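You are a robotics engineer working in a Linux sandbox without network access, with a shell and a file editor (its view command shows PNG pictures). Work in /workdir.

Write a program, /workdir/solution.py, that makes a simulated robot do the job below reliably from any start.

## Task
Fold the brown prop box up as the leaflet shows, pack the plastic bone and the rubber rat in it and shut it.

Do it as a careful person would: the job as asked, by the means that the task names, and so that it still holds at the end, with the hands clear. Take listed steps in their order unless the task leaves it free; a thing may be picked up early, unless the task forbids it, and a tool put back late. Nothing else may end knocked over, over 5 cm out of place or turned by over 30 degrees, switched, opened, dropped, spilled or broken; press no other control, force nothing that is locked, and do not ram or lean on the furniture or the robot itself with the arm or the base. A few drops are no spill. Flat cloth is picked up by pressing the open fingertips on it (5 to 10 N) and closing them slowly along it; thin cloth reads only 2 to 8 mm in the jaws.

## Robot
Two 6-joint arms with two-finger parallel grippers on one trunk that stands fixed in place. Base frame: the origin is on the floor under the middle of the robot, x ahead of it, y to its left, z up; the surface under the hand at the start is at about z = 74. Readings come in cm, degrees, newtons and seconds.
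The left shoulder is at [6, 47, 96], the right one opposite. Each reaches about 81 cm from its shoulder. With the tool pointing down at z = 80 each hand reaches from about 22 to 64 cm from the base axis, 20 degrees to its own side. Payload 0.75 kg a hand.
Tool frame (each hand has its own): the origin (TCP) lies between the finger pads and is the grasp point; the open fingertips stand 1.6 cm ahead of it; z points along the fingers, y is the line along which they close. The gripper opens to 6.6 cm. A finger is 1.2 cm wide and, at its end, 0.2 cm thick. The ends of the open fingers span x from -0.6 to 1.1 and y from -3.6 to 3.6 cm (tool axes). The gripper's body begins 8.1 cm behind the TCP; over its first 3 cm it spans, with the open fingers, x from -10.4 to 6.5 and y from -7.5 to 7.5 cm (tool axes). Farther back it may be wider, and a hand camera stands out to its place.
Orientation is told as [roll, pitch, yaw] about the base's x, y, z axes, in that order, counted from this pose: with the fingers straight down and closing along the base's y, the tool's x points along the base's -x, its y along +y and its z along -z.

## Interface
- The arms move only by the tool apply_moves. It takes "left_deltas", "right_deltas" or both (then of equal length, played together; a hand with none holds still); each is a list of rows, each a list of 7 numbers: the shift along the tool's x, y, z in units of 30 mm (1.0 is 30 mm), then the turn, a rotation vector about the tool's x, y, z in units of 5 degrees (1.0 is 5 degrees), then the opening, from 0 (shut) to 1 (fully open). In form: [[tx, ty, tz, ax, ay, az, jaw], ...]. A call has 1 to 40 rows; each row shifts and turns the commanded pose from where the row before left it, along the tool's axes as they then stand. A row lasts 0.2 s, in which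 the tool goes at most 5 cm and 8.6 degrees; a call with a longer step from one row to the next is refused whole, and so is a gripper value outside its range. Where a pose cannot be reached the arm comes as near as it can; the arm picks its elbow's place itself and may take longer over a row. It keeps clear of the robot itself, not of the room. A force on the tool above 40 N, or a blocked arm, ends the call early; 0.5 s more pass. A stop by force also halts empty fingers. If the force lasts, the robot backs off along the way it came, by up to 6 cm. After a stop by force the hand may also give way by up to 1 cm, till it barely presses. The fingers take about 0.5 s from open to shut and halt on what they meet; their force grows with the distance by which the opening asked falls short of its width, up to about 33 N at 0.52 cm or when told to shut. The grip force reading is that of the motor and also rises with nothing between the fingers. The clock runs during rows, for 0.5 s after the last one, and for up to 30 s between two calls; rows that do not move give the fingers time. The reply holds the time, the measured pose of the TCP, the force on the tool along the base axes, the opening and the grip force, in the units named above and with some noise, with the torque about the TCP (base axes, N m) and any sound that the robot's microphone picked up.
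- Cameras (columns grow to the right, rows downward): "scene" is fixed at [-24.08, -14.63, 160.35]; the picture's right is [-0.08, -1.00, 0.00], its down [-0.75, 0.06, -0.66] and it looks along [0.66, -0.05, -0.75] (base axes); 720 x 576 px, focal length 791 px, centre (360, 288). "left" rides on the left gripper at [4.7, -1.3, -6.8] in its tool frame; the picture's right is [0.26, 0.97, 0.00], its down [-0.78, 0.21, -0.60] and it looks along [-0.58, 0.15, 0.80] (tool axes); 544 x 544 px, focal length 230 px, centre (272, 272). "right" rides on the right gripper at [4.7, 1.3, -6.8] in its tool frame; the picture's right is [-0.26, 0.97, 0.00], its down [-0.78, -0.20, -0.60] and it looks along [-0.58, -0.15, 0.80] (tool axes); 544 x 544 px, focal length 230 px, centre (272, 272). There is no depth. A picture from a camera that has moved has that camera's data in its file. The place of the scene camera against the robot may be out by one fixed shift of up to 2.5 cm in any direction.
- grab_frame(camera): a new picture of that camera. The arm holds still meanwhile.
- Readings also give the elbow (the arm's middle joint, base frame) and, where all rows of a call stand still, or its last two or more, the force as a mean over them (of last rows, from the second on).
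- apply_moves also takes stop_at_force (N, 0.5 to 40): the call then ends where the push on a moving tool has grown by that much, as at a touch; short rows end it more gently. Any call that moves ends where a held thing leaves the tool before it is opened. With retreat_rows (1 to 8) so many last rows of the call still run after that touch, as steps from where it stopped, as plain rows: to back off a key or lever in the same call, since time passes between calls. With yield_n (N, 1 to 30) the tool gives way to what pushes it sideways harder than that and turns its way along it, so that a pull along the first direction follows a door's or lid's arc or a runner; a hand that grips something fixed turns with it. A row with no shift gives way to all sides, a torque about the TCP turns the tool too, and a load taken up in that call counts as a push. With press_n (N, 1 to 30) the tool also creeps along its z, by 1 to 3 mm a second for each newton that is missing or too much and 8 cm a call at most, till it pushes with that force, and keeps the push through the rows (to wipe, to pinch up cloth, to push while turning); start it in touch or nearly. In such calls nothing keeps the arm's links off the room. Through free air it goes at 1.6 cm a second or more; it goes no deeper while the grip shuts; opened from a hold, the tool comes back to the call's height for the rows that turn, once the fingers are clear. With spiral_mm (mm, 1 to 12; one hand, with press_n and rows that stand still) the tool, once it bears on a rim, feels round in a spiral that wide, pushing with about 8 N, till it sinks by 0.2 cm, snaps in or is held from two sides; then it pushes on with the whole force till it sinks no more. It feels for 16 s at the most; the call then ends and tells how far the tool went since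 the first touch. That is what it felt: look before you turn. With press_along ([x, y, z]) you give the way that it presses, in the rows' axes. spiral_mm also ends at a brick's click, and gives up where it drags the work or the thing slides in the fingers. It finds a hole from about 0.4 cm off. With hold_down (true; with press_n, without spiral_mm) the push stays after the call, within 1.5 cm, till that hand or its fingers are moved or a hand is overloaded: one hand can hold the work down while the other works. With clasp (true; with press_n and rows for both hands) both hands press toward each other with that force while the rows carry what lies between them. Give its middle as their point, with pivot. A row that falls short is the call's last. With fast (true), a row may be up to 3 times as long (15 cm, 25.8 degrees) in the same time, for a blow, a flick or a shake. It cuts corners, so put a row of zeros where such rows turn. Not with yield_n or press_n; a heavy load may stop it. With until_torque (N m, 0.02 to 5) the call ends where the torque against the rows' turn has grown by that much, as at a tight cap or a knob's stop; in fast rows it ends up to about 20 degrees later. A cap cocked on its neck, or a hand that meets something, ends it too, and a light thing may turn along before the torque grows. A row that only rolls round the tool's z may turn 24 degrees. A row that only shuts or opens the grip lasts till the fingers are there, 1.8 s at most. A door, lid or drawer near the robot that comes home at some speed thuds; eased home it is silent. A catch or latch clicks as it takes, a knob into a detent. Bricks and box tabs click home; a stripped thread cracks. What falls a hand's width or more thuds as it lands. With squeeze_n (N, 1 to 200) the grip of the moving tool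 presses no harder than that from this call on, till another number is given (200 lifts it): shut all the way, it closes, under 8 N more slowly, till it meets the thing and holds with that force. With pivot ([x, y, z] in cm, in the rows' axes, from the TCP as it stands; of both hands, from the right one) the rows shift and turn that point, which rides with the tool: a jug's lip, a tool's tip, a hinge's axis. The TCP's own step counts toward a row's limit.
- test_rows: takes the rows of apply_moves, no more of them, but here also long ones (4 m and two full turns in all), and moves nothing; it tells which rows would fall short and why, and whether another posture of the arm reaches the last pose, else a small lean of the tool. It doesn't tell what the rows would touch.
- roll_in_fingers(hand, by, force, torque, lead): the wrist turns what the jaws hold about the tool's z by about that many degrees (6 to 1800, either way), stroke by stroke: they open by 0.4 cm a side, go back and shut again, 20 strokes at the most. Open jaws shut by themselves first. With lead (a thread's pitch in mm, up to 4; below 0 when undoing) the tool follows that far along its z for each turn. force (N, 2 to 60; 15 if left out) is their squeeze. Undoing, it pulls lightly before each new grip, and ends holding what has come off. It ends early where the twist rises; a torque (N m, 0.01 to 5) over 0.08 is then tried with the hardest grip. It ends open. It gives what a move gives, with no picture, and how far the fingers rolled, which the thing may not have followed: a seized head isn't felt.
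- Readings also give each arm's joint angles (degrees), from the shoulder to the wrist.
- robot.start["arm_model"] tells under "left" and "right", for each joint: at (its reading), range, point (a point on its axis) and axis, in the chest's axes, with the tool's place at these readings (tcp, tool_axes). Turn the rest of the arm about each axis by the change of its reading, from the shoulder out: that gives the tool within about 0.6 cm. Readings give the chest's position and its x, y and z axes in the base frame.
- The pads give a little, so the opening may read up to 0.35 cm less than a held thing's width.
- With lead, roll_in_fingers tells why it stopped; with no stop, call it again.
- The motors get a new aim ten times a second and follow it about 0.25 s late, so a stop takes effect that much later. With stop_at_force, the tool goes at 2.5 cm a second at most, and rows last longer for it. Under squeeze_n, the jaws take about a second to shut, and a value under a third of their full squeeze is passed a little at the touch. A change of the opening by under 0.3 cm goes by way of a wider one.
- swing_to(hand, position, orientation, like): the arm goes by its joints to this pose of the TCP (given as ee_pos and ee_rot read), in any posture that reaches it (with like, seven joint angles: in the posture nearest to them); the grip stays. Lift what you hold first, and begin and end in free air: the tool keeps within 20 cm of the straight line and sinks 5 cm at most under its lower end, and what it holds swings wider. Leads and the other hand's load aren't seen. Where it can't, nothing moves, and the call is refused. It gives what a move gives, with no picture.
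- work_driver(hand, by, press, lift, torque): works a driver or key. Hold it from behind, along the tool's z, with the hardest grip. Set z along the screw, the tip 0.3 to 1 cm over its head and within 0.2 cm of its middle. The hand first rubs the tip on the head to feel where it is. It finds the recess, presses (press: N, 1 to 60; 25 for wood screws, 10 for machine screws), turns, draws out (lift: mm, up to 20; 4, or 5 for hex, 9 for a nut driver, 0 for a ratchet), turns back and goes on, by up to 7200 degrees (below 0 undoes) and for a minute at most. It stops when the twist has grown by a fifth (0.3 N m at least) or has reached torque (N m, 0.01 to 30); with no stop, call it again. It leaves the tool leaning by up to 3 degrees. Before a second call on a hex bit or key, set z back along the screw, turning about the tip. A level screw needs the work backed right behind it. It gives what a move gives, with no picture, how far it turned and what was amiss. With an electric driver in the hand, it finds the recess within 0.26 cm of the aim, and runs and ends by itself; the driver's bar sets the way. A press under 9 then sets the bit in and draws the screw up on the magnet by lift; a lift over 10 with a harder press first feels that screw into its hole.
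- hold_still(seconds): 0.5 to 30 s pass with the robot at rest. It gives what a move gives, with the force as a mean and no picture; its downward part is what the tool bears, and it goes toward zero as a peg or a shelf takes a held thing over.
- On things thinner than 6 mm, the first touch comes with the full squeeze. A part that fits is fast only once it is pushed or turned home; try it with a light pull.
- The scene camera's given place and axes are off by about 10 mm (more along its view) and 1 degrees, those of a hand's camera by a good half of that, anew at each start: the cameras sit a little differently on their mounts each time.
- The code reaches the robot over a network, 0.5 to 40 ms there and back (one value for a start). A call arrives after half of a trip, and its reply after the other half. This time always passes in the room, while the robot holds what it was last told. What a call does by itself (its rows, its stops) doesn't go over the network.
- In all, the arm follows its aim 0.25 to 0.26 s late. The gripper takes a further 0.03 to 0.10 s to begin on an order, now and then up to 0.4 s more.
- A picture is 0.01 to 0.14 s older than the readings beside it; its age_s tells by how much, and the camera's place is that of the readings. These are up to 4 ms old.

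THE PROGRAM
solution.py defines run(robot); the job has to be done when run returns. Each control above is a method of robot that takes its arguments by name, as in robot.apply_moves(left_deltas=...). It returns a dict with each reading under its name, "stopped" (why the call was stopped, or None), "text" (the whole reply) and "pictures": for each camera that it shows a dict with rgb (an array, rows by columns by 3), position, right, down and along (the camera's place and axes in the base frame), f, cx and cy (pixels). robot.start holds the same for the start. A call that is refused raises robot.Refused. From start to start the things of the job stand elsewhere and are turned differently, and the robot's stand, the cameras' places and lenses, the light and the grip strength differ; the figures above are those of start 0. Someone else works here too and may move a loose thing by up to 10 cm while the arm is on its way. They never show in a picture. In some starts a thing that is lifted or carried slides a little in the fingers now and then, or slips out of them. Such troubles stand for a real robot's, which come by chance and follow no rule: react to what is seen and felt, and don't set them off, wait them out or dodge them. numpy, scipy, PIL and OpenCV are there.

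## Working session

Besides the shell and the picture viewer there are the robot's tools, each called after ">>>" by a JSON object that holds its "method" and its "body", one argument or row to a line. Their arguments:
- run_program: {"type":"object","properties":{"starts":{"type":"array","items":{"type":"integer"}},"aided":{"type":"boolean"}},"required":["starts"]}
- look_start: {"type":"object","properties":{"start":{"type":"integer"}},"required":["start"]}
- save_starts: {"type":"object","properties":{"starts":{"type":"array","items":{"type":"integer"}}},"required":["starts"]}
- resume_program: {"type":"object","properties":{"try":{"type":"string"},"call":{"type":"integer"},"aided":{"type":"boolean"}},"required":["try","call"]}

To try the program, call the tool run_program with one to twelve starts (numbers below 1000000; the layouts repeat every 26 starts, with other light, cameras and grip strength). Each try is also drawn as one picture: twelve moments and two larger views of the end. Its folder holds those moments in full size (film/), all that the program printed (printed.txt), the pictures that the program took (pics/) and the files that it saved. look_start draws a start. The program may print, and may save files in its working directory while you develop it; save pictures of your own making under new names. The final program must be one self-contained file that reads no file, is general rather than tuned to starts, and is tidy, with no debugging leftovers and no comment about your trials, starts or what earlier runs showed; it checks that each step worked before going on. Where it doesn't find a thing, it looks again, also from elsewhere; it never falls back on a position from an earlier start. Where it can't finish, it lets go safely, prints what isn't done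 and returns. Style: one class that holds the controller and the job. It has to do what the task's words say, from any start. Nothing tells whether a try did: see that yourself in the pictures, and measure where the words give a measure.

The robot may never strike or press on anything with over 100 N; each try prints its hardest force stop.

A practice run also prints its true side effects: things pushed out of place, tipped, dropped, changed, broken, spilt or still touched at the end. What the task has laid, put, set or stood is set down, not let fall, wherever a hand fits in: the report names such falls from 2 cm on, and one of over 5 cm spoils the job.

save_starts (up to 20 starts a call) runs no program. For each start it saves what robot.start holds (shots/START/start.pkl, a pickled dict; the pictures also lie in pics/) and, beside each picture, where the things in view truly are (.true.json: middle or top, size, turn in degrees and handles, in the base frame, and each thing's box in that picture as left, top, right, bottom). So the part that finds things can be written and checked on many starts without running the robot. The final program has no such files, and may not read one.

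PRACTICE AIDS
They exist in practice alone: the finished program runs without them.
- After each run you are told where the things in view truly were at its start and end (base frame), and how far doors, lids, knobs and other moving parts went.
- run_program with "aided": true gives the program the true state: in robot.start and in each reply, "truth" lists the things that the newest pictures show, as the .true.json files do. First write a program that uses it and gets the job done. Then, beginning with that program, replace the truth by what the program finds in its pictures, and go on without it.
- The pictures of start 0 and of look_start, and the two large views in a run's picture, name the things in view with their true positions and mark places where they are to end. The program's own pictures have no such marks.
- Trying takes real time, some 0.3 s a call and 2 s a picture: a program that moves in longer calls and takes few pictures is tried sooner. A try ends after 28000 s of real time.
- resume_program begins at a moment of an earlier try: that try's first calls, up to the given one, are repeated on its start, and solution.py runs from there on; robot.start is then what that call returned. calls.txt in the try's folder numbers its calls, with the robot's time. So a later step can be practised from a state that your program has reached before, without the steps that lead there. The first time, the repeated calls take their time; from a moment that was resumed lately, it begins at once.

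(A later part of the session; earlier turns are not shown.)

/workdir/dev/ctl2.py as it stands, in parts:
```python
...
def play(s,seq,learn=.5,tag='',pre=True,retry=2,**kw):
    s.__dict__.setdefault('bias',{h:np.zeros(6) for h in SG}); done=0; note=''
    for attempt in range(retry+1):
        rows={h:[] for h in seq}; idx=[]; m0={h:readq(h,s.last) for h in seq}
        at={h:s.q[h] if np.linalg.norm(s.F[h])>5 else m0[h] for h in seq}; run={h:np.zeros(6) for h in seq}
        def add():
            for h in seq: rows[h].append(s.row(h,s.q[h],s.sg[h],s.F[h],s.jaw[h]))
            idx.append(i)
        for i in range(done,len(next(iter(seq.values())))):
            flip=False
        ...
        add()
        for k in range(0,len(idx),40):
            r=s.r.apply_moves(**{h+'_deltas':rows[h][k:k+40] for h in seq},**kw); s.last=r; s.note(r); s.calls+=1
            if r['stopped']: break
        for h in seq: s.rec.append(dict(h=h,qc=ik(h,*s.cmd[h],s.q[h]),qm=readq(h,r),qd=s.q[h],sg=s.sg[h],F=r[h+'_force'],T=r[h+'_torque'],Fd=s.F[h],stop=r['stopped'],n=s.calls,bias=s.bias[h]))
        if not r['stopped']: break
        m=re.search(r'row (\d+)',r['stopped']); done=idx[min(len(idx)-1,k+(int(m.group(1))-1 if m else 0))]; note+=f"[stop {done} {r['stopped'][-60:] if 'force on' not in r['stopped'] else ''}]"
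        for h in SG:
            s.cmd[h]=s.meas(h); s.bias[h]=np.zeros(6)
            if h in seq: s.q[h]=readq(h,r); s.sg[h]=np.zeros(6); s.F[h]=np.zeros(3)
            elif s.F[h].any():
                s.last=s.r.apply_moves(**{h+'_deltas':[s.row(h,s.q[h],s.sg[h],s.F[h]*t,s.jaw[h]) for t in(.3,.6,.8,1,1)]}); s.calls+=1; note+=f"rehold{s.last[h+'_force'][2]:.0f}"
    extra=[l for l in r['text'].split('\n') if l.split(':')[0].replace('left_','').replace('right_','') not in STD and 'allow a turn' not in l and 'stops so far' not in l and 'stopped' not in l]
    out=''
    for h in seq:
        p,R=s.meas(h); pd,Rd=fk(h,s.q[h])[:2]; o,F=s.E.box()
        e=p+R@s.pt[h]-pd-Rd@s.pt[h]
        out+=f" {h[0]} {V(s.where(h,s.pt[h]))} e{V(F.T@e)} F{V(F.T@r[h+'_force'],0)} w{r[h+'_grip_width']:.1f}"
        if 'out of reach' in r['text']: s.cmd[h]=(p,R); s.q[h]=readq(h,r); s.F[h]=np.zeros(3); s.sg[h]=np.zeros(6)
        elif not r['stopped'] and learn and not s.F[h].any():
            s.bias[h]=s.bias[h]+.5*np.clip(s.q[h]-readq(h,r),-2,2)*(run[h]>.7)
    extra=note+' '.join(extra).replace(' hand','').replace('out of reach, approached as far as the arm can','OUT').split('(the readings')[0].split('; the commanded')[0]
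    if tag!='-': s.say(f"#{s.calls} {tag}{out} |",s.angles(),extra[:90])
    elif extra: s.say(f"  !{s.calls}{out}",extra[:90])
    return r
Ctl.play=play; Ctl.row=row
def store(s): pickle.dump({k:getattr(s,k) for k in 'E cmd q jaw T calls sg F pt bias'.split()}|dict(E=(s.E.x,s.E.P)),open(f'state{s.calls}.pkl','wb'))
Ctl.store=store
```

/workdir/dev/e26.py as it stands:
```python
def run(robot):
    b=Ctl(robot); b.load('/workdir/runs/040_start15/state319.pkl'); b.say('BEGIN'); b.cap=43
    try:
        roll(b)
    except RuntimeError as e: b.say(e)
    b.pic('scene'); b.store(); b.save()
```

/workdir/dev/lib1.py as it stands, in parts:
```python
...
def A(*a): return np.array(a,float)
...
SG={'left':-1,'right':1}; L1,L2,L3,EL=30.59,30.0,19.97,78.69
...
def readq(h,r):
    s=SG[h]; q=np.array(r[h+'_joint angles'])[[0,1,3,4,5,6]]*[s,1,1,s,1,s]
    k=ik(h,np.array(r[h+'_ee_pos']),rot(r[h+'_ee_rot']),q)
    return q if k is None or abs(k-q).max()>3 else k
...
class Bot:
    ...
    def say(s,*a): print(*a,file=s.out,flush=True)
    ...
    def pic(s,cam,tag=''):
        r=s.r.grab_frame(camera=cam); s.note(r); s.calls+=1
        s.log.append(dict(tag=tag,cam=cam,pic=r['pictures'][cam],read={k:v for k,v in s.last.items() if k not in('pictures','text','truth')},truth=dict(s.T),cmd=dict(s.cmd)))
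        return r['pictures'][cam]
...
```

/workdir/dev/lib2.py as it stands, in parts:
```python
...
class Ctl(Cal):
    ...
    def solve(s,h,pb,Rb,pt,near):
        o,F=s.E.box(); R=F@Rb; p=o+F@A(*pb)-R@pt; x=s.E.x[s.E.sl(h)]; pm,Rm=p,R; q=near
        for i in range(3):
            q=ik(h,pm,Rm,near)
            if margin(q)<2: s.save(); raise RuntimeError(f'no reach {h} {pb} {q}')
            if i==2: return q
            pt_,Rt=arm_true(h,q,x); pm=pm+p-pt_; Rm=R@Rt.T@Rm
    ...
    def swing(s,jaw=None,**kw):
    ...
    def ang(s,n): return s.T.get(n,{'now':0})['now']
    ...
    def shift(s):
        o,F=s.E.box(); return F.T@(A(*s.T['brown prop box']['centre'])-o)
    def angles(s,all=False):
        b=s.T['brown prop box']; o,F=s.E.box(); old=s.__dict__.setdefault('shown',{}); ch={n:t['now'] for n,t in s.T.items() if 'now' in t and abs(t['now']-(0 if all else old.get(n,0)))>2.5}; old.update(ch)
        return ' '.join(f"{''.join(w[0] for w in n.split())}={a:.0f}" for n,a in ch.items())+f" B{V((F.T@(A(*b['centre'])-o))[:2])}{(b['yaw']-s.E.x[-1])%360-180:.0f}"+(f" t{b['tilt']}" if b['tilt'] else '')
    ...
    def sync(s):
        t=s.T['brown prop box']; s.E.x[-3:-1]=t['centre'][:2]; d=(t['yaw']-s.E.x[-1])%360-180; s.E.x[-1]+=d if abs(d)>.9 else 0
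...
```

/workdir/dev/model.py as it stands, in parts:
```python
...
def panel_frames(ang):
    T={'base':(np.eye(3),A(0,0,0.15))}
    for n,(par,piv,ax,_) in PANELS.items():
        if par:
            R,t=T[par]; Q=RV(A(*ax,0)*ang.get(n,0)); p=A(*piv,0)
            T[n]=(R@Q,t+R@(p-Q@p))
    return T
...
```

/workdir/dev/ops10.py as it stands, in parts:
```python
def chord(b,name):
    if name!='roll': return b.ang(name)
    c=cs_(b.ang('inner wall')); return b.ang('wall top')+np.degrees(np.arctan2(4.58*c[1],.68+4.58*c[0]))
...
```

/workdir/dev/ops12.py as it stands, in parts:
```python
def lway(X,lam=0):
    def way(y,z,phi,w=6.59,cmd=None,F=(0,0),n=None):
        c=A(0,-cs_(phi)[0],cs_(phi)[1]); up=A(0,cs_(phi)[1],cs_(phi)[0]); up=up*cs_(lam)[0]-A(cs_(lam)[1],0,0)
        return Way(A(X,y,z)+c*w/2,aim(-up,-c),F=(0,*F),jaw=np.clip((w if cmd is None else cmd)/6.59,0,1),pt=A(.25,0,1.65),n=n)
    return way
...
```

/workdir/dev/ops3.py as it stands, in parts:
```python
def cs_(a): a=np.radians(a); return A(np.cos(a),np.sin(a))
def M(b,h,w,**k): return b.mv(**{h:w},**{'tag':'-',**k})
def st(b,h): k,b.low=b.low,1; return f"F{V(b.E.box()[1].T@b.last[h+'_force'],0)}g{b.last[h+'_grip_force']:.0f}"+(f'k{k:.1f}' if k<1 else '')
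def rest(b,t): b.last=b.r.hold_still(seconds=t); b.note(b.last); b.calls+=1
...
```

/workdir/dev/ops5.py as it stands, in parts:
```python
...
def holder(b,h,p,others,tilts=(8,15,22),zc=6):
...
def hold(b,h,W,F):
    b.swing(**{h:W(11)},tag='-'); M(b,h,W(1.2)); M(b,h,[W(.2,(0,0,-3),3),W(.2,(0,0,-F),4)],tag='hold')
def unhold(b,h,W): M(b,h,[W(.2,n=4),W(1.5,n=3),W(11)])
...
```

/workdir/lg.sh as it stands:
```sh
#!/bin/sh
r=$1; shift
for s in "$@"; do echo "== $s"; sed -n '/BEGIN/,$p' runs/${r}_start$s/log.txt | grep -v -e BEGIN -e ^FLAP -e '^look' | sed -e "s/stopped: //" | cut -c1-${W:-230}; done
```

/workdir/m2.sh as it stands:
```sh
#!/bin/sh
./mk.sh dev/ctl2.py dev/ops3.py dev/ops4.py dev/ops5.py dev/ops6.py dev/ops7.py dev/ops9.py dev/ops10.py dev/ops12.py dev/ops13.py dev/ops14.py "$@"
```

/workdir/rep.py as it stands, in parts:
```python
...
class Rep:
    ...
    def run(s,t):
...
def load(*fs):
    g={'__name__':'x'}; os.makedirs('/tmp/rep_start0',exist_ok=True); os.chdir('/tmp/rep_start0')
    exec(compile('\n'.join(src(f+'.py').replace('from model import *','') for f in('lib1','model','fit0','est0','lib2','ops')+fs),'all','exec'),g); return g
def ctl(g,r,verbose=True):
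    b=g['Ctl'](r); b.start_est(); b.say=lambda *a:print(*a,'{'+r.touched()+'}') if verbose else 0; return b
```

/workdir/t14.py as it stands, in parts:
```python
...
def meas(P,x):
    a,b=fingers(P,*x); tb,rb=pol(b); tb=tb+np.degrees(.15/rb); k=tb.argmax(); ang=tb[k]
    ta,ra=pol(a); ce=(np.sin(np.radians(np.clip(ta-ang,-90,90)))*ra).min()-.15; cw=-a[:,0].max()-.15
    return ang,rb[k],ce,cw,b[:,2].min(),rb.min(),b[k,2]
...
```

```bash
cd /workdir && cat rep.py; cat dev/ops5.py; cat dev/ops13.py
```

```text
"""local physics replica with the robot's interface"""
import numpy as np, mujoco as mj, cv2, sys, os, pickle
src=lambda f:open('/workdir/dev/'+f).read()
exec(src('lib1.py').split('STD=')[0]); exec(src('model.py'))
KJ=A(1.4,4.2,5,.8,1.2,.17); FR=A(.15,1.14,.4,.15,.28,.17)
exec('def grav'+src('lib2.py').split('def grav')[1].split('class Way')[0])
S=lambda v:' '.join(f'{x:.6g}' for x in np.ravel(v)); Q=lambda R:S(Rot.from_matrix(R).as_quat()[[3,0,1,2]])
HL={n:(16.5 if 'side' in n or n in('front wall','back wall') else 4.5 if 'ear' in n else 14 if n=='lid flap' else 15.3) for n in PANELS if n!='base'}
FING=np.array([(.25+sx*(.6+.39*min(s,6)),y,1.65-s) for sx in(-1,1) for s in(0,6,9.7) for y in(.07*min(s,6),.25+.42*min(s,6))])
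GB=[((0,0,-9.6),(2,7.5,1.5)),((-6,0,-12.7),(4.4,2.5,2.5)),((4.8,0,-8.7),(1.7,2,1.7)),((0,0,-15),(2.5,3,4))]
def xml(kc,mu,items):
    assets='';
    def body(n):
        nonlocal assets
        par,piv,ax,poly=PANELS[n]; k=n.replace(' ','_')
        if 'ear' in n: poly=[(np.sign(x)*max(abs(x),8.5),y) for x,y in poly]
        if n=='inner wall': poly=[p for p in poly if abs(p[0])>7]
        assets+=f'<mesh name="{k}" vertex="{S(np.array([(x,y,z) for x,y in poly for z in(-.15,.15)])/100)}"/>'
        j='<freejoint/>' if not par else f'<joint name="{k}" pos="{S(A(*piv,0)/100)} " axis="{S([*ax,0])}" stiffness="{kc*HL[n]*.573}" damping="{kc*HL[n]*.02}" armature="2e-5"/>'
        g=f'<geom name="{k}" type="mesh" mesh="{k}" density="150" friction="{mu[0]}" contype="1" conaffinity="7"/>' if par else f'<geom name="base" type="box" size=".0815 .0866 .0015" density="150" friction="{mu[0]}" contype="1" conaffinity="7"/>'
        return f'<body name="{k}">{j}{g}'+''.join(body(c) for c in PANELS if PANELS[c][0]==n)+'</body>'
    box=body('base'); arms=act=eq=''
    for s in(1,-1): assets+=f'<mesh name="f{s}" vertex="{S(FING*[1,s,1]/100)}"/>'
    for h in SG:
        J=lambda i,ax:f'<joint name="{h}{i}" axis="{ax}" armature="{[.2,.5,.5,.05,.05,.01][i]}" damping="{KJ[i]*57.3*.07}" frictionloss="{(FR[i]+.1*(i==1))*KJ[i]}" solimpfriction=".999 .9999 .001" solreffriction=".005 1"/><inertial pos="0 0 0" mass=".3" diaginertia=".001 .001 .001"/>'
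        ct=f'contype="{2 if h=="left" else 8}" conaffinity="{9 if h=="left" else 3}" priority="2" friction="{mu[1]}"'
        fs=''.join(f'<body gravcomp="1"><joint name="{h}f{s}" type="slide" axis="0 {s} 0" armature=".3" damping="60" range="0 .034"/><geom name="{h[0]}F{s}" type="mesh" mesh="f{s}" mass=".03" {ct}/></body>' for s in(1,-1))
        gb=''.join(f'<geom name="{h[0]}B{i}" type="box" pos="{S(A(*p)/100)}" size="{S(A(*z)/100)}" mass=".05" {ct}/>' for i,(p,z) in enumerate(GB))
        B=lambda p='0 0 0',q='1 0 0 0':f'<body gravcomp="1" pos="{p}" quat="{q}">'
        arms+=B(S(shoulder(h)/100))+J(0,'0 0 1')+B()+J(1,'0 1 0')+B(S(RY(-EL)[:,0]*L1/100),Q(RY(-90)))+J(2,'0 1 0')+B(S([L2/100,0,0]))+J(3,'1 0 0')+B()+J(4,'0 1 0')+B()+J(5,'1 0 0')+B(S([L3/100,0,0]),Q(CT))+gb+fs+'</body>'*7
        act+=''.join(f'<position joint="{h}{i}" kp="{KJ[i]*57.3}"/>' for i in range(6))+f'<position joint="{h}f1" kp="25000" forcerange="-66 66" forcelimited="true"/>'
        eq+=f'<joint joint1="{h}f1" joint2="{h}f-1" solimp=".99 .999 .001" solref=".005 1"/>'
    return f'''<mujoco><option timestep=".002" integrator="implicitfast" cone="elliptic" impratio="10"/><compiler angle="radian"/><default><geom solref=".005 1" solimp=".98 .999 .001"/></default><asset>{assets}</asset>
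<worldbody><geom name="table" type="plane" pos="0 0 .74" size="2 2 1" friction=".3" priority="1" contype="15" conaffinity="15"/>{arms}{box}</worldbody><equality>{eq}</equality><actuator>{act}</actuator></mujoco>'''
class Rep:
    class Refused(Exception): pass
    def __init__(s,pose=(42,-21,0),ang={},kc=.1,yl=9.5,mu=(.4,.55),seed=0,err=0):
        s.m=m=mj.MjModel.from_xml_string(xml(kc,mu,0)); s.d=d=mj.MjData(m); s.rng=np.random.default_rng(seed); s.names=list(HL)
        s.ad=np.array([m.joint(n.replace(' ','_')).qposadr[0] for n in s.names]); s.b0=m.body('base').jntadr[0]; a=m.jnt_qposadr[s.b0]; s.ba=a
        d.qpos[a:a+7]=[pose[0]/100,pose[1]/100,.7415,np.cos(np.radians(pose[2])/2),0,0,np.sin(np.radians(pose[2])/2)]
        s.rest=A(*[max([v for k,v in ang.items() if n.endswith(k)],default=0) for n in s.names]); d.qpos[s.ad]=np.radians(s.rest); s.latched=False
        s.P={};s.q={};s.jaw={};s.sq={h:33 for h in SG}; s.off={h:s.rng.normal(size=6)*err*A(.1,.1,.1,.3,.3,.5) for h in SG}; s.err=s.rng.normal(size=3)*err*A(.08,.08,.3)
        for i,h in enumerate(SG):
            s.P[h]=(A(28,-38*SG[h],102),rot([0,0,0])); s.q[h]=ik(h,*s.P[h]); d.qpos[8*i:8*i+6]=np.radians(s.q[h]); d.qpos[8*i+6:8*i+8]=.033; s.jaw[h]=1; s.aim(h,s.q[h],1)
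        s.yl=A(*[yl for n in s.names]); s.film=[]; s.con={}; s.lp={h:np.zeros(3) for h in SG}; s.run(.3); s.start=s.reply()
    def aim(s,h,q,j):
        i=list(SG).index(h); s.d.ctrl[7*i:7*i+6]=np.radians(q+s.off[h]+[0,.39+.22*(grav(h,q)-6.5),.05,0,0,0]); s.d.ctrl[7*i+6]=j*.033; s.m.actuator_forcerange[7*i+6]=[-2*s.sq[h],66]
    def run(s,t):
        for k in range(int(round(t/.02))):
            th=np.degrees(s.d.qpos[s.ad]); s.rest=np.clip(s.rest,np.minimum(th-14,.62*(th-10)),th+np.clip(.6*s.rest,14,24)); span=np.where(th>s.rest,np.maximum(14,s.rest/.62+10-s.rest),np.clip(.6*s.rest,14,24))
            a=dict(zip(s.names,th))
            if a['front wall']>84 and a['wall top']>75 and a['front wall']+a['wall top']+a['inner wall']>264: s.latched=True
            if s.latched: s.rest[[s.names.index(n) for n in('front wall','wall top','inner wall')]]=90
            s.m.qpos_spring[s.ad]=np.radians(th-s.yl*np.clip((th-s.rest)/span,-1,1)); mj.mj_step(s.m,s.d,10)
        f=np.zeros(6); tot={}
        for i,c in enumerate(s.d.contact):
            n=sorted([s.m.geom(c.geom1).name,s.m.geom(c.geom2).name],key=lambda x:x[1] not in 'FB')
            if 'table' in n and n[0][1] not in 'FB': continue
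            mj.mj_contactForce(s.m,s.d,i,f); k='/'.join(x if x[1] in 'FB' else ''.join(w[0] for w in x.split('_')) for x in n); tot[k]=tot.get(k,0)+f[0]
        for k,v in tot.items(): s.con[k]=max(s.con.get(k,0),v)
    def touched(s):
        c,s.con=s.con,{}; return ' '.join(f'{k}:{v:.0f}' for k,v in c.items() if v>.5)
    def force(s,h):
        i=list(SG).index(h); q=np.degrees(s.d.qpos[8*i:8*i+6]); p,R,ax,pt=fk(h,q)
        return q-s.off[h],np.linalg.solve(np.hstack([np.cross(ax,(p-pt)/100),ax]),s.d.qfrc_constraint[8*i:8*i+6])
    def reply(s,stop=None):
        r=dict(clock=s.d.time,stopped=stop,text='clock: 0'+(f'\n{stop}' if stop else '')+('\nsound: click' if s.latched and not s.__dict__.get('told') else ''),pictures={c:None for c in('left','right','scene')}); s.told=s.latched
        for i,h in enumerate(SG):
            q,F=s.force(h); p,R=fk(h,q)[:2]; k=q*[SG[h],1,1,SG[h],1,SG[h]]
            r.update({h+'_ee_pos':p,h+'_ee_rot':rpy(R),h+'_force':F[:3],h+'_torque':F[3:],h+'_grip_width':s.d.qpos[8*i+6]*200,h+'_grip_force':max(0,-s.d.actuator_force[7*i+6]/2),h+'_joint angles':[k[0],k[1],0,*k[2:]]})
        R=s.d.body('base').xmat.reshape(3,3)
        r['truth']=[dict(name='brown prop box',centre=s.d.body('base').xpos*100+[*s.err[:2],0],yaw=np.degrees(np.arctan2(R[1,0],R[0,0]))+180+s.err[2],tilt=round(np.degrees(np.arccos(min(1,R[2,2])))))]+[dict(name=n,now=round(np.degrees(s.d.qpos[a]),1)) for n,a in zip(s.names,s.ad)]
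        return r
    def apply_moves(s,squeeze_n=None,**k):
        hs=[h for h in SG if h+'_deltas' in k]; stop=None
        for h in hs:
            if squeeze_n: s.sq[h]=min(33,squeeze_n)
        for i in range(len(k[hs[0]+'_deltas'])):
            old={h:(s.q[h],s.jaw[h]) for h in hs}
            for h in hs:
                r=np.array(k[h+'_deltas'][i]); assert np.linalg.norm(r[:3])*3<=5 and np.linalg.norm(r[3:6])*5<=8.6 and 0<=r[6]<=1,r
                p,R=s.P[h]; s.P[h]=(p+R@r[:3]*3,R@RV(r[3:6]*5)); q=ik(h,*s.P[h],s.q[h]); s.jaw[h]=r[6]
                if margin(q)<0: stop='out of reach'
                else: s.q[h]=q
            for t in(.2,.4,.6,.8,1):
                for h in hs: s.aim(h,old[h][0]+(s.q[h]-old[h][0])*t,old[h][1]+(s.jaw[h]-old[h][1])*t)
                s.run(.04)
                for h in hs: s.lp[h]=.75*s.lp[h]+.25*s.force(h)[1][:3]
            for h in hs: s.con['%sFmax'%h[0]]=max(s.con.get('%sFmax'%h[0],0),np.linalg.norm(s.lp[h])*(np.linalg.norm(s.lp[h])>38))
            if any(np.linalg.norm(s.lp[h])>46 for h in hs): stop=f'F stop row {i}'
            if stop:
                for h in hs: s.q[h]=s.force(h)[0]; s.P[h]=fk(h,s.q[h])[:2]; s.aim(h,s.q[h],s.jaw[h])
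                break
        s.run(.5); s.snap(); return s.reply(stop)
    def hold_still(s,seconds): s.run(seconds); return s.reply()
    def grab_frame(s,camera): return s.reply()
    def snap(s):
        out=[]
        for g in range(1,s.m.ngeom):
            if s.m.geom_type[g]==7: i=s.m.geom_dataid[g]; v=s.m.mesh_vert[s.m.mesh_vertadr[i]:][:s.m.mesh_vertnum[i]]
            else: v=s.m.geom_size[g]*np.array([(x,y,z) for x in(-1,1) for y in(-1,1) for z in(-1,1)])
            out.append((s.m.geom(g).name,(v@s.d.geom_xmat[g].reshape(3,3).T+s.d.geom_xpos[g])*100))
        s.film.append(out)
    def show(s,idx,pose,views=((0,90),(90,0)),ctr=(0,0,4),sc=9,size=(260,260),f='/workdir/v/a.png'):
        rows=[]
        for az,el in views:
            row=[]; Vv=(RZ(pose[2]+az)@RY(-el)); o=A(pose[0],pose[1],74)+RZ(pose[2])@ctr
            for i in idx:
                im=np.full((size[1],size[0],3),255,np.uint8)
                for n,v in sorted(s.film[i],key=lambda x:(x[1]@Vv[:,0]).mean()):
                    P=(v-o)@Vv; hull=cv2.convexHull(((P[:,1:]*[sc,-sc]+A(*size)/2)*16).astype(np.int32)); col=(200,60,0) if n[:2]=='lF' else (0,0,220) if n[:2]=='rF' else (170,170,170) if n[1]=='B' else (0,140,0) if 'ear' in n or 'wing' in n else (0,0,0)
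                    cv2.polylines(im,[hull],True,col,1,cv2.LINE_AA,4)
                cv2.putText(im,str(i+1),(3,14),0,.5,(0,0,0)); im[:,-1]=im[-1]=128; row.append(im)
            rows.append(np.hstack(row))
        cv2.imwrite(f,np.vstack(rows))
def load(*fs):
    g={'__name__':'x'}; os.makedirs('/tmp/rep_start0',exist_ok=True); os.chdir('/tmp/rep_start0')
    exec(compile('\n'.join(src(f+'.py').replace('from model import *','') for f in('lib1','model','fit0','est0','lib2','ops')+fs),'all','exec'),g); return g
def ctl(g,r,verbose=True):
    b=g['Ctl'](r); b.start_est(); b.say=lambda *a:print(*a,'{'+r.touched()+'}') if verbose else 0; return b
_ang=Ctl.ang
Ctl.ang=lambda s,n:_ang(s,'wall top')+_ang(s,'inner wall') if n=='roll' else _ang(s,n)
def curl(b,fold2=True):
    f=best_flap(b,'right',(0,13.9),(0,1),(1,0),4.92,(0,),(0,6)); over(f,-1)
    if not lift(f,'roll',ui=-1.1,sq=9,F=18,hold=5,goal=17): return False
    if fold2: fold(f,'roll',max(-4.3,4.9*cs_(b.ang('roll'))[0]-5.9),[(85,5,12),(100,25,12),(120,36,14),(140,36,14),(153,32,14)],F=12,hold=5,marks=3)
SPH=np.array([(0,y,-9.8,2.2) for y in(-5.8,-3,0,3,5.8)]+[(-9,0,-13,3.3),(-4.5,0,-13,2.5),(4.9,0,-8.4,2.1),(0,0,-14,3.8),(0,0,-20,4.5),(0,0,-5,2.6)])
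def sph(w): return w.p+(SPH[:,:3]-(TIP if w.pt is None else w.pt))@w.R.T
def apart(w,ws): return min((np.linalg.norm(sph(w)[:,None]-sph(x),axis=2)-SPH[:,3]-SPH[:,3:]).min() for x in ws)
def stretch(b,h,ws):
    o,F=b.E.box(); return max(np.linalg.norm(o+F@sph(w)[9]-shoulder(h)) for w in ws)
def holder(b,h,p,others,tilts=(8,15,22),zc=6):
    p=A(*p); c=[]
    for tilt in tilts:
      for az in range(0,360,30):
        v=A(*cs_(az),0)
        for yaw in range(0,360,30):
            R=aim(v*np.sin(np.radians(tilt))-UP*np.cos(np.radians(tilt)),A(*cs_(yaw),0))
            W=lambda z,F=(0,0,0),n=None,d=(0,0,0),R=R:Way(p+UP*z+d,R,F=F,jaw=0,pt=A(.25-.6*np.clip(R[2,0]*8,-1,1),0,1.68),n=n)
            m=min(3,apart(W(0),others),(sph(W(0))[:-1,2]-SPH[:-1,3]).min()-zc+1,(53-stretch(b,h,[W(0)]))/2)
            c.append((m-tilt*.01,W))
    c=sorted(c,key=lambda x:-x[0])[:60]; m,W=max([(min(m,score(b,h,[W(9),W(0)])/4),W) for m,W in c],key=lambda x:x[0]); b.say('holder',round(m,1)); return W
def hold(b,h,W,F):
    b.swing(**{h:W(11)},tag='-'); M(b,h,W(1.2)); M(b,h,[W(.2,(0,0,-3),3),W(.2,(0,0,-F),4)],tag='hold')
def unhold(b,h,W): M(b,h,[W(.2,n=4),W(1.5,n=3),W(11)])
def roll(b,k=.9,FH=22,ph=50,X0=0):
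    b.sync(); h='left'; t0=b.ang('roll')
    def mk(fl,lam):
        def way(y,z,phi,w=6.59,cmd=None,F=(0,0),n=None):
            c=A(0,-cs_(phi)[0],cs_(phi)[1]); up=A(0,cs_(phi)[1],cs_(phi)[0]); l=lam*np.interp(phi,[15,ph],[1,.2]); up=up*cs_(l)[0]-A(cs_(l)[1],0,0)
            return Way(A(X0,y,z)+c*w/2,aim(-up,c*fl),F=(0,*F),jaw=np.clip((w if cmd is None else cmd)/6.59,0,1),pt=A(.25,0,1.65),n=n)
        return way
    KEY=lambda w:[w(21,5,ph),w(15,.3,ph),w(8.8,3,ph),w(8.8,2,0,1),w(8.8,9,0,3)]
    sc,w=max([(min(8,score(b,h,KEY(w)),2*(55-stretch(b,h,KEY(w))))-lam*.1-3*(w(9,2,0).R[0,0]<0),w) for fl in(1,-1) for lam in(0,8,16,24) for w in[mk(fl,lam)]],key=lambda x:x[0])
    W=holder(b,'right',(0,-3,0),KEY(w)); hold(b,'right',W,FH); b.sync()
    def on(f,a,**kw):
        p=A(8.67,.15)+a*cs_(f)+.15*cs_(f-90); Mo=k*min(f,14+.4*(f-14)); return w(p[0],max(p[1],.25),ph,F=Mo/a*cs_(f+90)+[-2*(f<30),0],**kw)
    b.swing(left=w(21,9,ph),tag=f'roll {sc:.0f}'); b.pic(h); b.sync()
    M(b,h,[w(21,5,ph),w(16.5,1,ph)]); M(b,h,[w(15.5,.2,ph,F=(0,-3),n=3),w(14,.2,ph,F=(-1,-3),n=3),w(13.4,.25,ph,F=(-3,0),n=3)],tag='plough')
    for fs in((10,20,30),(45,60),(75,85,92)): M(b,h,[on(f,np.interp(f,[0,30,90],[4.6,4,3.6]),n=2) for f in fs],tag=f'f{fs[-1]}')
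    d=b.shift(); out=[]
    def vee(t,z,l,sq=0):
        T=panel_frames({'front wall':90,'wall top':t/2,'inner wall':t/2})['inner wall']; q=(T[0]@[0,14.24+l,-.15]+T[1])[1:]-[8.82,z]
        phi=max(0,np.degrees(np.arctan2(q[1],-q[0]))); ww=min(6.59,np.hypot(*q) if phi>0 else -q[0])
        return w(8.82+d[1],z,phi,ww,ww-sq,F=(-k*np.interp(t,[100,150],[11,4]),-np.interp(t,[100,150],[0,4])),n=2)
    M(b,h,[vee(t,3.4,3.2) for t in(t0-5,t0+10,100,110)],squeeze_n=33,tag='vee110')
    M(b,h,[vee(t,np.interp(t,[110,150],[3.4,2.2]),3.2) for t in(120,130,140,150)],tag='vee150')
    M(b,h,[vee(t,2.2,3.2,s) for t,s in((160,.1),(170,.2),(180,.5),(180,1),(180,1))],tag='vee180')
    rest(b,3)
    M(b,h,[w(8.82+d[1],2.2,0,1,0,n=3),w(9.6+d[1],2.2,0,3,n=4),w(9.6+d[1],9,0,3)],tag='open'); b.swing(left=w(14,14,20,3),tag='-'); unhold(b,'right',W); b.say(b.angles(True))

def wing(b,name,hg,u,L,top=172,hold=6):
    f=best_flap(b,'right',hg,u,(u[1],u[0]),L,(0,),(0,8,16)); over(f,-1)
    if not lift(f,name,ui=-.8,sq=8,F=16,hold=0,goal=22): return False
    fold(f,name,max(-4.3,L*cs_(b.ang(name))[0]-5.9),[(85,8,12),(100,26,12),(125,36,12),(150,35,12),(top,24,12)],F=12,hold=hold,marks=2)
def wings(b):
    wing(b,'left lid wing',(7.7,-23.3),(1,0),3.98,166); wing(b,'lid flap',(0,-29.7),(0,-1),3.95,174,10); wing(b,'right lid wing',(-7.7,-23.3),(-1,0),3.98,166)
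def nudge(b,goal=9,top=28):
    f=best_flap(b,'right',(0,13.56),(0,1),(1,0),5.22,(0,),(12,17)); over(f,-1)
    for k,sq in enumerate((7,7,8,9,10,11)):
        if chord(b,'roll')>=goal: return
        stroke2(f,'roll',sq=sq,F=21,top=top,hold=2)
    raise RuntimeError('no nudge')
def bend_top(b,FH=25,end=104,Y=10.8):
    b.sync(); h='left'; a0=chord(b,'roll'); JW=2.5
    def on(w,a,n=2):
        ph=np.interp(a,[30,90],[46,56]); H=A(13.56,.15)+.15*cs_(a-90)
        p=H+5.2*cs_(a)-1.3*cs_(90-ph) if a<90-ph else H+np.interp(a,[90-ph,90],[3.9,3.9])*cs_(a)
        if p[1]<.2: p=p+(.2-p[1])/cs_(90-ph)[1]*cs_(90-ph)
        return Wl(w,p,ph,3*cs_(a+90)*min(1,a/15)+[0,-2*(a<12)],n)
    def Wl(w,p,ph,F=(0,0),n=None):
        q=A(*p)+JW*A(-cs_(ph)[0],cs_(ph)[1])*0
        return w(q[0]+b.shift()[1],q[1],ph,JW,F=F,n=n)
    c=[]
    for X in(-3,0,3):
        w=lway(X); KEY=[w(21,3,46,JW)]+[on(w,a) for a in(15,60,90,end)]
        m,W=holder2(b,'right',(0,Y,0),KEY,[(t,a) for t in(30,36) for a in(75,90,105)]); c.append((min(m,score(b,h,KEY)/4),X,W))
    b.say([(round(x[0],1),x[1]) for x in c]); m,X,W=max(c,key=lambda x:x[0]); w=lway(X); b.say(W(0).R[:,0],W(0).R[:,2])
    def show(): b.pic(h); b.say('   ',st(b,h),*[b.ang(n) for n in('front wall','wall top','inner wall')])
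    hold(b,'right',W,FH); b.swing(left=w(22,9,46,JW),tag='over'); b.pic(h); b.sync()
    M(b,h,[w(21,2,46,JW),w(20,.2,46,JW,F=(0,-2),n=4)])
    for As in((0,a0,a0+10,a0+20),(45,58,70),(82,94,end)): M(b,h,[on(w,a) for a in As],learn=0,tag=f'a{As[-1]:.0f}'); show()
    rest(b,5); M(b,h,[on(w,80),on(w,60),w(20,3,50,JW),w(20,10,46,JW)],learn=0); unhold(b,'right',W); show()
```

```bash
cd /workdir && python - <<'E'
s=open('dev/ctl2.py').read()
s=s.replace("s.__dict__.setdefault('bias',{h:np.zeros(6) for h in SG}); done=0","s.__dict__.setdefault('bias',{h:np.zeros(6) for h in SG}); s.__dict__.setdefault('bvar',{h:np.ones(6) for h in SG}); done=0")
s=s.replace("s.cmd[h]=s.meas(h); s.bias[h]=np.zeros(6)","s.cmd[h]=s.meas(h); s.bias[h]=np.zeros(6); s.bvar[h]=np.ones(6)")
s=s.replace("""        elif not r['stopped'] and learn and not s.F[h].any():
            s.bias[h]=s.bias[h]+.5*np.clip(s.q[h]-readq(h,r),-2,2)*(run[h]>.7)""","""        elif not r['stopped'] and np.linalg.norm(s.F[h])<8 and (learn or s.F[h].any()):
            noise=A(.15,.17,.3,.6,.3,.8)**2+(A(1.2,.5,.3,1,.8,.5)**2 if s.F[h].any() else 0); v=s.bvar[h]+.03*noise; k=v/(v+noise)*(run[h]>.7)
            s.bias[h]=s.bias[h]+k*np.clip(s.q[h]-readq(h,r),-2,2); s.bvar[h]=v*(1-k)+.01""")
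s=s.replace("sg F pt bias'","sg F pt bias bvar'")
open('dev/ctl2.py','w').write(s)
E
cat > dev/ops16.py <<'E'
ROLL=np.array([
 # fw  wt  iw   a   roll gap
 (42,  52,  1, 2.6, 48, 0),
 (52,  62,  3, 2.6, 50, 0),
 (62,  70,  5, 2.6, 52, 0),
 (74,  72,  5, 2.6, 54, 0),
 (81,  77,  5, 2.7, 48, 0),
 (83,  88,  7, 2.8, 38, 0),
 (85,  92, 20, 3.0, 28, 0),
 (88,  92, 38, 3.2, 21, 0),
 (90,  90, 58, 3.5, 15, 0),
 (90,  90, 72, 3.7, 12, 0),
 (90,  90, 84, 3.7, 10, 0),
 (90,  90, 92, 3.7, 6, 0)])
ERR=[0,0]
def roll_way(b,u,X=0,off=0,n=None,force=1,sq=0):
    f,wt,iw,a,phi,w=[np.interp(u,np.arange(len(ROLL)),ROLL[:,k]) for k in range(6)]
    P=panel_frames({'front wall':f,'wall top':wt,'inner wall':iw})['inner wall']; th=f+wt+iw
    q=(P[0]@[0,14.24+a,-.15]+P[1])[1:]+(off+np.interp(th,[100,150,200],[.2,.15,0]))*cs_(th-90)
    H=A(8.67,.15)+.15*cs_(f-90); e,fit=np.linalg.solve(np.array([cs_(f),-cs_(-phi)]).T,q-H) if u>2.5 else (0,0)
    w=max(fit,.9) if u>=3 else 4.3; p=q+w*cs_(-phi)
    F=A(np.interp(u,[0,2,3,5,7,9,11],[0,-2,-4,-3,-3,-2.5,-1]),np.interp(u,[0,2,3,5,7,9,11],[0,-1.5,-1,-4,-5,-3,-3]))
    return lway(X)(p[0]+b.shift()[1]+ERR[0],p[1]+ERR[1],phi,w,w-sq,F=F*force,n=n)
def roll(b,FH=25,ph=50):
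    b.sync(); h='left'; w=lambda u,**k:roll_way(b,u,**k); o=lway(0); t0=chord(b,'roll')
    def on(f,n=2,off=0):
        p=A(8.67,.15)+(.3+off)*cs_(f-90)+4.0*cs_(f); return o(p[0]+b.shift()[1],max(p[1],.4),ph,0,F=3*cs_(f+90)*(off==0),n=n)
    def pin(f,ww,dz=0,k=0,n=2):
        phi=max(-5,85-t0-f); p=A(8.67,.15)+5.1*cs_(f)+(2.8+dz)*cs_(90-phi)+ww/2*cs_(-phi); return o(p[0]+b.shift()[1],p[1],phi,ww,F=k*cs_(f+90),n=n)
    KEY=[pin(0,3.2),pin(35,0),on(20),on(88)]+[w(u) for u in range(12)]
    W=holder(b,'right',(0,-4,0),KEY,tilts=(15,22,28),zc=7.5); hold(b,'right',W,FH); b.sync()
    def show(): b.pic(h); b.say('   ',st(b,h),*[b.ang(n) for n in('front wall','wall top','inner wall','left side','right side','left front ear','right front ear')])
    b.swing(left=pin(0,3.2,8),tag='roll'); b.pic(h); b.sync()
    M(b,h,[pin(0,3.2,4)]); M(b,h,[pin(0,3.2),pin(0,0,n=5),pin(0,0,n=3)],squeeze_n=25,tag='pinch',learn=0)
    M(b,h,[pin(f,0,k=min(6,f/3)) for f in(10,20,30,36)],tag='lift'); rest(b,3); show()
    M(b,h,[pin(22,0),pin(22,3.2,n=4),pin(22,3.2,4),o(16.8,7,30,0)],tag='back'); M(b,h,[o(16,3.5,ph-8,0),o(15,1.2,ph,0)],tag='down'); f0=b.ang('front wall')
    for fs in((f0-5,f0+5,f0+15),(48,60),(72,80,86)): M(b,h,[on(f) for f in fs],tag=f'f{fs[-1]}')
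    rest(b,3); show(); M(b,h,[on(65),on(45,off=.5),w(0,off=1.5)],tag='off'); show(); b.store()
    for u in range(1,12):
        r=M(b,h,[w(x,n=1) for x in np.linspace(u-1,u,6)[(u>1):]],tag=f'u{u}',learn=0,squeeze_n=40); show()
        if u in(5,9): b.store()
    for sq in(.3,1): M(b,h,w(11,sq=sq,n=4),tag=f'sq{sq}',learn=0); show()
    b.store(); d=b.shift(); M(b,h,[o(8.85+d[1],1.2,6,1,0,n=2),o(10+d[1],1.2,6,3.5,n=4),o(10+d[1],1.2,6,3.5,n=3)],tag='open',learn=0); show()
    if b.ang('wall top')>70 and b.ang('inner wall')>75: M(b,h,o(11,9,6,3.5)); unhold(b,'right',W); show()
    b.say(b.angles(True))
E
cat > r6.py <<'E'
from rep import *
g=load('ctl2','ops3','ops4','ops5','ops6','ops7','ops9','ops10','ops12','ops13','ops14','ops16')
def go(s,e,verbose=False):
    g['ERR'][:]=e
    r=Rep((37.5,-11,15),{'side':s,'ear':76,'wall top':52,'inner wall':1},err=0); b=ctl(g,r,verbose); b.cap=43; b.store=lambda:0
    L=[]
    if not verbose: b.say=lambda *a:L.append(a[2:5]) if a[0]=='   ' else 0
    g['roll'](b); print(s,e,r.latched,' | '.join(' '.join(f'{x:.0f}' for x in l) for l in L[5:12]),flush=True); return r
if len(sys.argv)>1:
    r=go(float(sys.argv[1]),list(map(float,sys.argv[2:4])),True); r.show([12,13,14,15,16,17,18,19,20,21],(37.5,-11,15),views=((0,0),),ctr=(0,10,6),sc=11,size=(170,200))
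else:
    for s in(79,):
        for e in((0,0),(.4,0),(-.4,0),(0,.7),(0,-.5),(.4,.5),(-.4,.5)): go(s,e)
E
time python r6.py
```

```text
79 (0, 0) True 78 63 4 | 82 70 7 | 85 82 10 | 89 91 14 | 89 91 35 | 89 91 54 | 89 90 69
79 (0.4, 0) True 73 65 5 | 77 74 8 | 80 84 11 | 84 89 16 | 88 89 38 | 89 90 55 | 89 90 70
79 (-0.4, 0) True 83 59 3 | 89 64 5 | 92 72 9 | 90 83 22 | 90 90 36 | 89 91 54 | 89 90 69
79 (0, 0.7) True 78 56 2 | 82 64 5 | 84 74 8 | 88 84 11 | 90 90 20 | 90 90 43 | 90 90 63
79 (0, -0.5) True 77 68 6 | 84 75 8 | 87 86 11 | 88 91 21 | 89 91 43 | 89 90 60 | 89 90 73
79 (0.4, 0.5) True 73 60 3 | 77 70 6 | 79 79 10 | 82 89 13 | 85 84 34 | 88 89 50 | 89 90 66
79 (-0.4, 0.5) True 82 55 2 | 88 59 4 | 91 69 7 | 91 77 14 | 89 91 25 | 89 91 47 | 89 90 63
real	1m19.934s
user	1m19.991s
sys	0m0.079s
```

```bash
cd /workdir && ./m2.sh dev/ops16.py dev/e26.py
```

```text
(no output)
```

>>> {"method": "resume_program", "body": {
  "try": "040_start15",
  "call": 319,
  "aided": true
}}

```text
start 15: the program ran to its end; ended at 1071 s after 50 calls; force stops 0; side effects: prop box is still touched; prop box inner is still touched; picture: runs/045_start15/film.png
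truly, at the start (base frame, cm): brown prop box middle [40.5, -20.6, 74.1], turned 171.0 degrees; plastic bone middle [35.2, 7.5, 75.2], turned -18.0 degrees; brown prop box inside top [40.4, -20.7, 74.3], turned 171.0 degrees; rubber rat middle [54.8, 8.9, 75.3], turned -136.0 degrees; brown prop box right side middle [30.0, -18.8, 74.1], turned to 0.0 degrees (shut 90.0, open 0.0); brown prop box right front ear middle [31.8, -7.7, 74.1], turned to -0.0 degrees (shut 90.0, open 0.0); brown prop box front wall middle [42.3, -9.6, 74.1], turned to -0.0 degrees (shut 90.0, open 0.0); brown prop box wall top middle [42.7, -6.8, 74.1], turned to -0.0 degrees (shut 90.0, open 0.0); brown prop box right back ear middle [28.2, -29.8, 74.1], turned to 0.0 degrees (shut 90.0, open 0.0); brown prop box inner wall middle [43.2, -4.1, 74.1], turned to 0.0 degrees (shut 90.0, open 0.0); brown prop box back wall middle [38.6, -31.5, 74.1], turned to -0.0 degrees (shut 90.0, open 0.0); brown prop box left side middle [50.9, -22.3, 74.1], turned to 0.0 degrees (shut 90.0, open 0.0); brown prop box left front ear middle [52.8, -11.2, 74.1], turned to -0.0 degrees (shut 90.0, open 0.0); brown prop box left back ear middle [49.1, -33.2, 74.1], turned to 0.0 degrees (shut 90.0, open 0.0); brown prop box right lid wing middle [27.4, -40.8, 74.1], turned to 0.0 degrees (shut 90.0, open 0.0); brown prop box lid middle [36.9, -42.0, 74.1], turned to 0.0 degrees (shut 90.0, open 0.0)
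truly, at the end (base frame, cm): brown prop box middle [38.6, -10.6, 74.1], turned -169.0 degrees; plastic bone middle [54.9, -14.5, 75.2], turned -91.0 degrees; brown prop box inside top [38.6, -10.7, 74.3], turned -169.0 degrees; rubber rat middle [54.8, 8.9, 75.3], turned -136.0 degrees; brown prop box front wall middle [36.8, -2.0, 76.6], turned to 88.7 degrees (shut 90.0, open 0.0); brown prop box inner wall middle [37.1, -3.5, 76.7], turned to 62.2 degrees (shut 90.0, open 0.0); brown prop box wall top middle [36.9, -2.3, 79.0], turned to 96.8 degrees (shut 90.0, open 0.0); brown prop box back wall middle [40.8, -21.5, 74.2], turned to 0.3 degrees (shut 90.0, open 0.0); brown prop box left back ear middle [45.7, -18.2, 76.6], turned to 77.7 degrees (shut 90.0, open 0.0); brown prop box right back ear middle [35.0, -20.4, 76.6], turned to 76.6 degrees (shut 90.0, open 0.0); brown prop box left side middle [46.6, -8.9, 76.6], turned to 90.0 degrees (shut 90.0, open 0.0); brown prop box right side middle [30.6, -12.2, 76.6], turned to 90.2 degrees (shut 90.0, open 0.0); brown prop box lid middle [42.9, -31.9, 74.2], turned to -0.3 degrees (shut 90.0, open 0.0); brown prop box left lid wing middle [52.4, -30.3, 74.2], turned to 0.2 degrees (shut 90.0, open 0.0); brown prop box right lid wing middle [33.5, -34.1, 74.2], turned to 0.3 degrees (shut 90.0, open 0.0); brown prop box lid flap middle [44.9, -41.8, 74.2], turned to 0.2 degrees (shut 90.0, open 0.0)
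truly, parts that move: brown prop box right side turns from 90 (shut) to 0 (open) degrees: 0 at the start, 0 to 90.8 on the way, 90.2 at the end; brown prop box right front ear turns from 90 (shut) to 0 (open) degrees: -0 at the start, -0 to 98.8 on the way, 89.5 at the end; brown prop box front wall turns from 90 (shut) to 0 (open) degrees: -0 at the start, -0 to 90.5 on the way, 88.7 at the end; brown prop box wall top turns from 90 (shut) to 0 (open) degrees: -0 at the start, -0 to 98.3 on the way, 96.8 at the end; brown prop box right back ear turns from 90 (shut) to 0 (open) degrees: 0 at the start, 0 to 76.7 on the way, 76.6 at the end; brown prop box inner wall turns from 90 (shut) to 0 (open) degrees: 0 at the start, -0.1 to 62.2 on the way, 62.2 at the end; brown prop box back wall turns from 90 (shut) to 0 (open) degrees: -0 at the start, -0 to 0.3 on the way, 0.3 at the end; brown prop box left side turns from 90 (shut) to 0 (open) degrees: 0 at the start, 0 to 91.3 on the way, 90 at the end
```

```bash
cd /workdir && W=170 ./lg.sh 045 15
```

```text
== 15
holder 1.9
#322 hold r (0.1,-4.0,0.1) e(0.1,0.0,-0.1) F(-4,-3,27) w0.0 | rs=84 rfe=76 wt=51 rbe=77 ls=85 lfe=70 lbe=78 B(0.1,0.1)0 
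#323 roll l (0.0,19.5,9.3) e(0.0,-0.1,0.1) F(1,-2,7) w3.2 |  B(0.0,0.0)0 
#326 pinch l (0.2,15.1,2.6) e(0.2,-0.2,0.1) F(0,4,6) w0.2 | wt=54 B(0.0,0.0)0 
#327 lift l (0.2,12.1,6.4) e(0.2,-0.6,0.4) F(-6,24,-4) w0.2 | fw=42 wt=49 ls=78 lfe=74 B(0.0,0.0)0 
    F(-4,19,-3)g33k0.9 42.6 48.6 -0.1 78.4 81.8 74.5 77.9
#330 back l (-0.1,16.9,7.1) e(-0.1,0.1,0.1) F(7,-14,-6) w0.0 | fw=21 wt=53 B(0.0,0.0)0 
#331 down l (0.0,15.3,0.9) e(0.0,0.3,-0.3) F(0,-2,6) w0.0 |  B(0.0,0.0)0 
#332 f35.9 l (0.3,12.1,2.5) e(0.3,0.0,0.2) F(1,6,-10) w0.0 | fw=40 B(0.0,0.0)0 
#333 f60 l (0.3,11.1,3.4) e(0.3,0.2,0.0) F(4,4,-10) w0.0 | rs=80 rfe=81 fw=57 B(0.0,0.0)0 
#334 f86 l (0.1,9.3,4.1) e(0.1,0.1,0.0) F(-5,15,6) w0.0 | rfe=88 fw=82 B(0.0,0.0)0 
    F(-4,13,5)g0 83.2 51.1 1.3 77.5 79.8 74.5 88.1
#337 off l (0.1,15.4,5.1) e(0.1,0.1,-0.1) F(7,-10,-11) w4.3 | rfe=78 fw=45 B(0.0,0.0)1 
    F(7,-10,-11)g0 44.9 50.9 1.3 77.5 79.2 74.5 78.3
#339 u1 l (0.0,11.8,5.4) e(0.0,-0.1,-0.1) F(-5,11,8) w4.3 | fw=51 wt=59 B(0.0,0.0)1 
    F(-5,11,8)g0 51.3 59.1 1.3 77.5 79.1 74.5 78.8
#341 u2 l (-0.2,10.1,5.2) e(-0.2,0.0,-0.1) F(-3,10,7) w4.3 | rfe=82 fw=61 wt=67 B(0.0,0.0)1 
    F(-3,10,7)g0 60.8 66.9 2.4 77.5 79.1 74.5 81.9
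#343 u3 l (-0.3,8.3,5.3) e(-0.4,-0.2,0.2) F(-3,11,8) w4.2 | rfe=86 fw=76 wt=63 B(0.0,0.0)1 
    F(-3,11,8)g1 75.6 63.1 2.5 77.5 79.1 74.5 86.0
#345 u4 l (-0.4,7.6,4.7) e(-0.4,-0.2,0.1) F(-5,14,8) w4.5 | rfe=94 fw=80 wt=71 iw=5 B(0.0,0.0)1 
    F(-5,14,8)g2 80.4 71.1 5.1 79.8 80.8 74.5 93.5
#347 u5 l (-0.4,7.3,4.2) e(-0.4,-0.1,0.1) F(-4,11,8) w4.3 | rs=85 rfe=99 fw=83 wt=80 ls=85 B(0.0,0.0)1 
    F(-4,11,8)g1 83.1 80.7 7.0 84.6 85.1 74.5 98.7
#349 u6 l (-0.4,7.0,3.5) e(-0.4,-0.2,0.1) F(-5,14,9) w4.1 | rs=91 fw=86 wt=93 iw=9 ls=91 B(0.0,0.0)1 
    F(-5,14,9)g1 86.4 93.2 9.0 91.3 90.8 74.5 98.2
#353 u7 l (-0.3,7.1,2.6) e(-0.3,-0.1,0.1) F(2,-7,-1) w3.6 | rfe=90 fw=90 wt=97 iw=26 B(0.0,0.0)1 [stop 4 ng left the tool; the commanded pose is now the measured one]reho
    F(2,-7,-1)g0k0.9 90.3 97.1 25.7 90.0 90.7 74.5 89.8
#355 u8 l (-0.3,7.2,2.6) e(-0.3,-0.2,0.8) F(-7,22,9) w3.0 | iw=33 B(0.0,0.0)1 
    F(-7,22,9)g3 90.3 98.1 33.4 90.0 90.2 74.5 89.8
#357 u9 l (-0.2,7.5,2.2) e(-0.2,-0.3,0.8) F(-7,20,13) w2.3 | iw=52 B(0.0,0.0)1 
    F(-7,20,13)g5 90.5 98.0 51.5 90.0 90.3 74.5 90.0
#359 u10 l (-0.1,7.7,2.1) e(-0.2,-0.5,0.8) F(-8,19,13) w1.9 | iw=58 B(0.1,0.0)0 
    F(-8,19,13)g26 90.4 98.0 58.4 90.0 90.2 74.5 89.9
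#361 u11 l (-0.2,7.7,2.2) e(-0.2,-0.7,0.9) F(-7,15,13) w1.9 |  B(0.1,0.0)0 
    F(-7,15,13)g25 90.1 98.3 58.5 90.0 90.2 74.5 89.7
#363 sq0.3 l (-0.2,7.7,2.2) e(-0.2,-0.7,0.9) F(-5,8,14) w1.8 |  B(0.1,0.0)0 
    F(-5,8,14)g33 89.5 98.1 59.6 90.0 90.2 74.5 89.6
#365 sq1 l (-0.1,7.8,2.2) e(-0.2,-0.6,0.9) F(4,-16,18) w1.8 |  B(0.1,0.0)0 
    F(4,-16,18)g32 89.2 98.1 60.1 90.0 90.3 74.5 89.6
#367 open l (0.0,8.2,1.1) e(0.0,0.0,-0.3) F(-6,14,6) w3.5 | iw=62 B(0.1,0.0)0 
    F(-6,14,6)g2 88.7 96.8 62.2 90.0 90.2 74.5 89.5
rs=90 rfe=90 fw=89 wt=97 rbe=77 iw=62 ls=90 lfe=74 lbe=78 B(0.1,0.0)0
```

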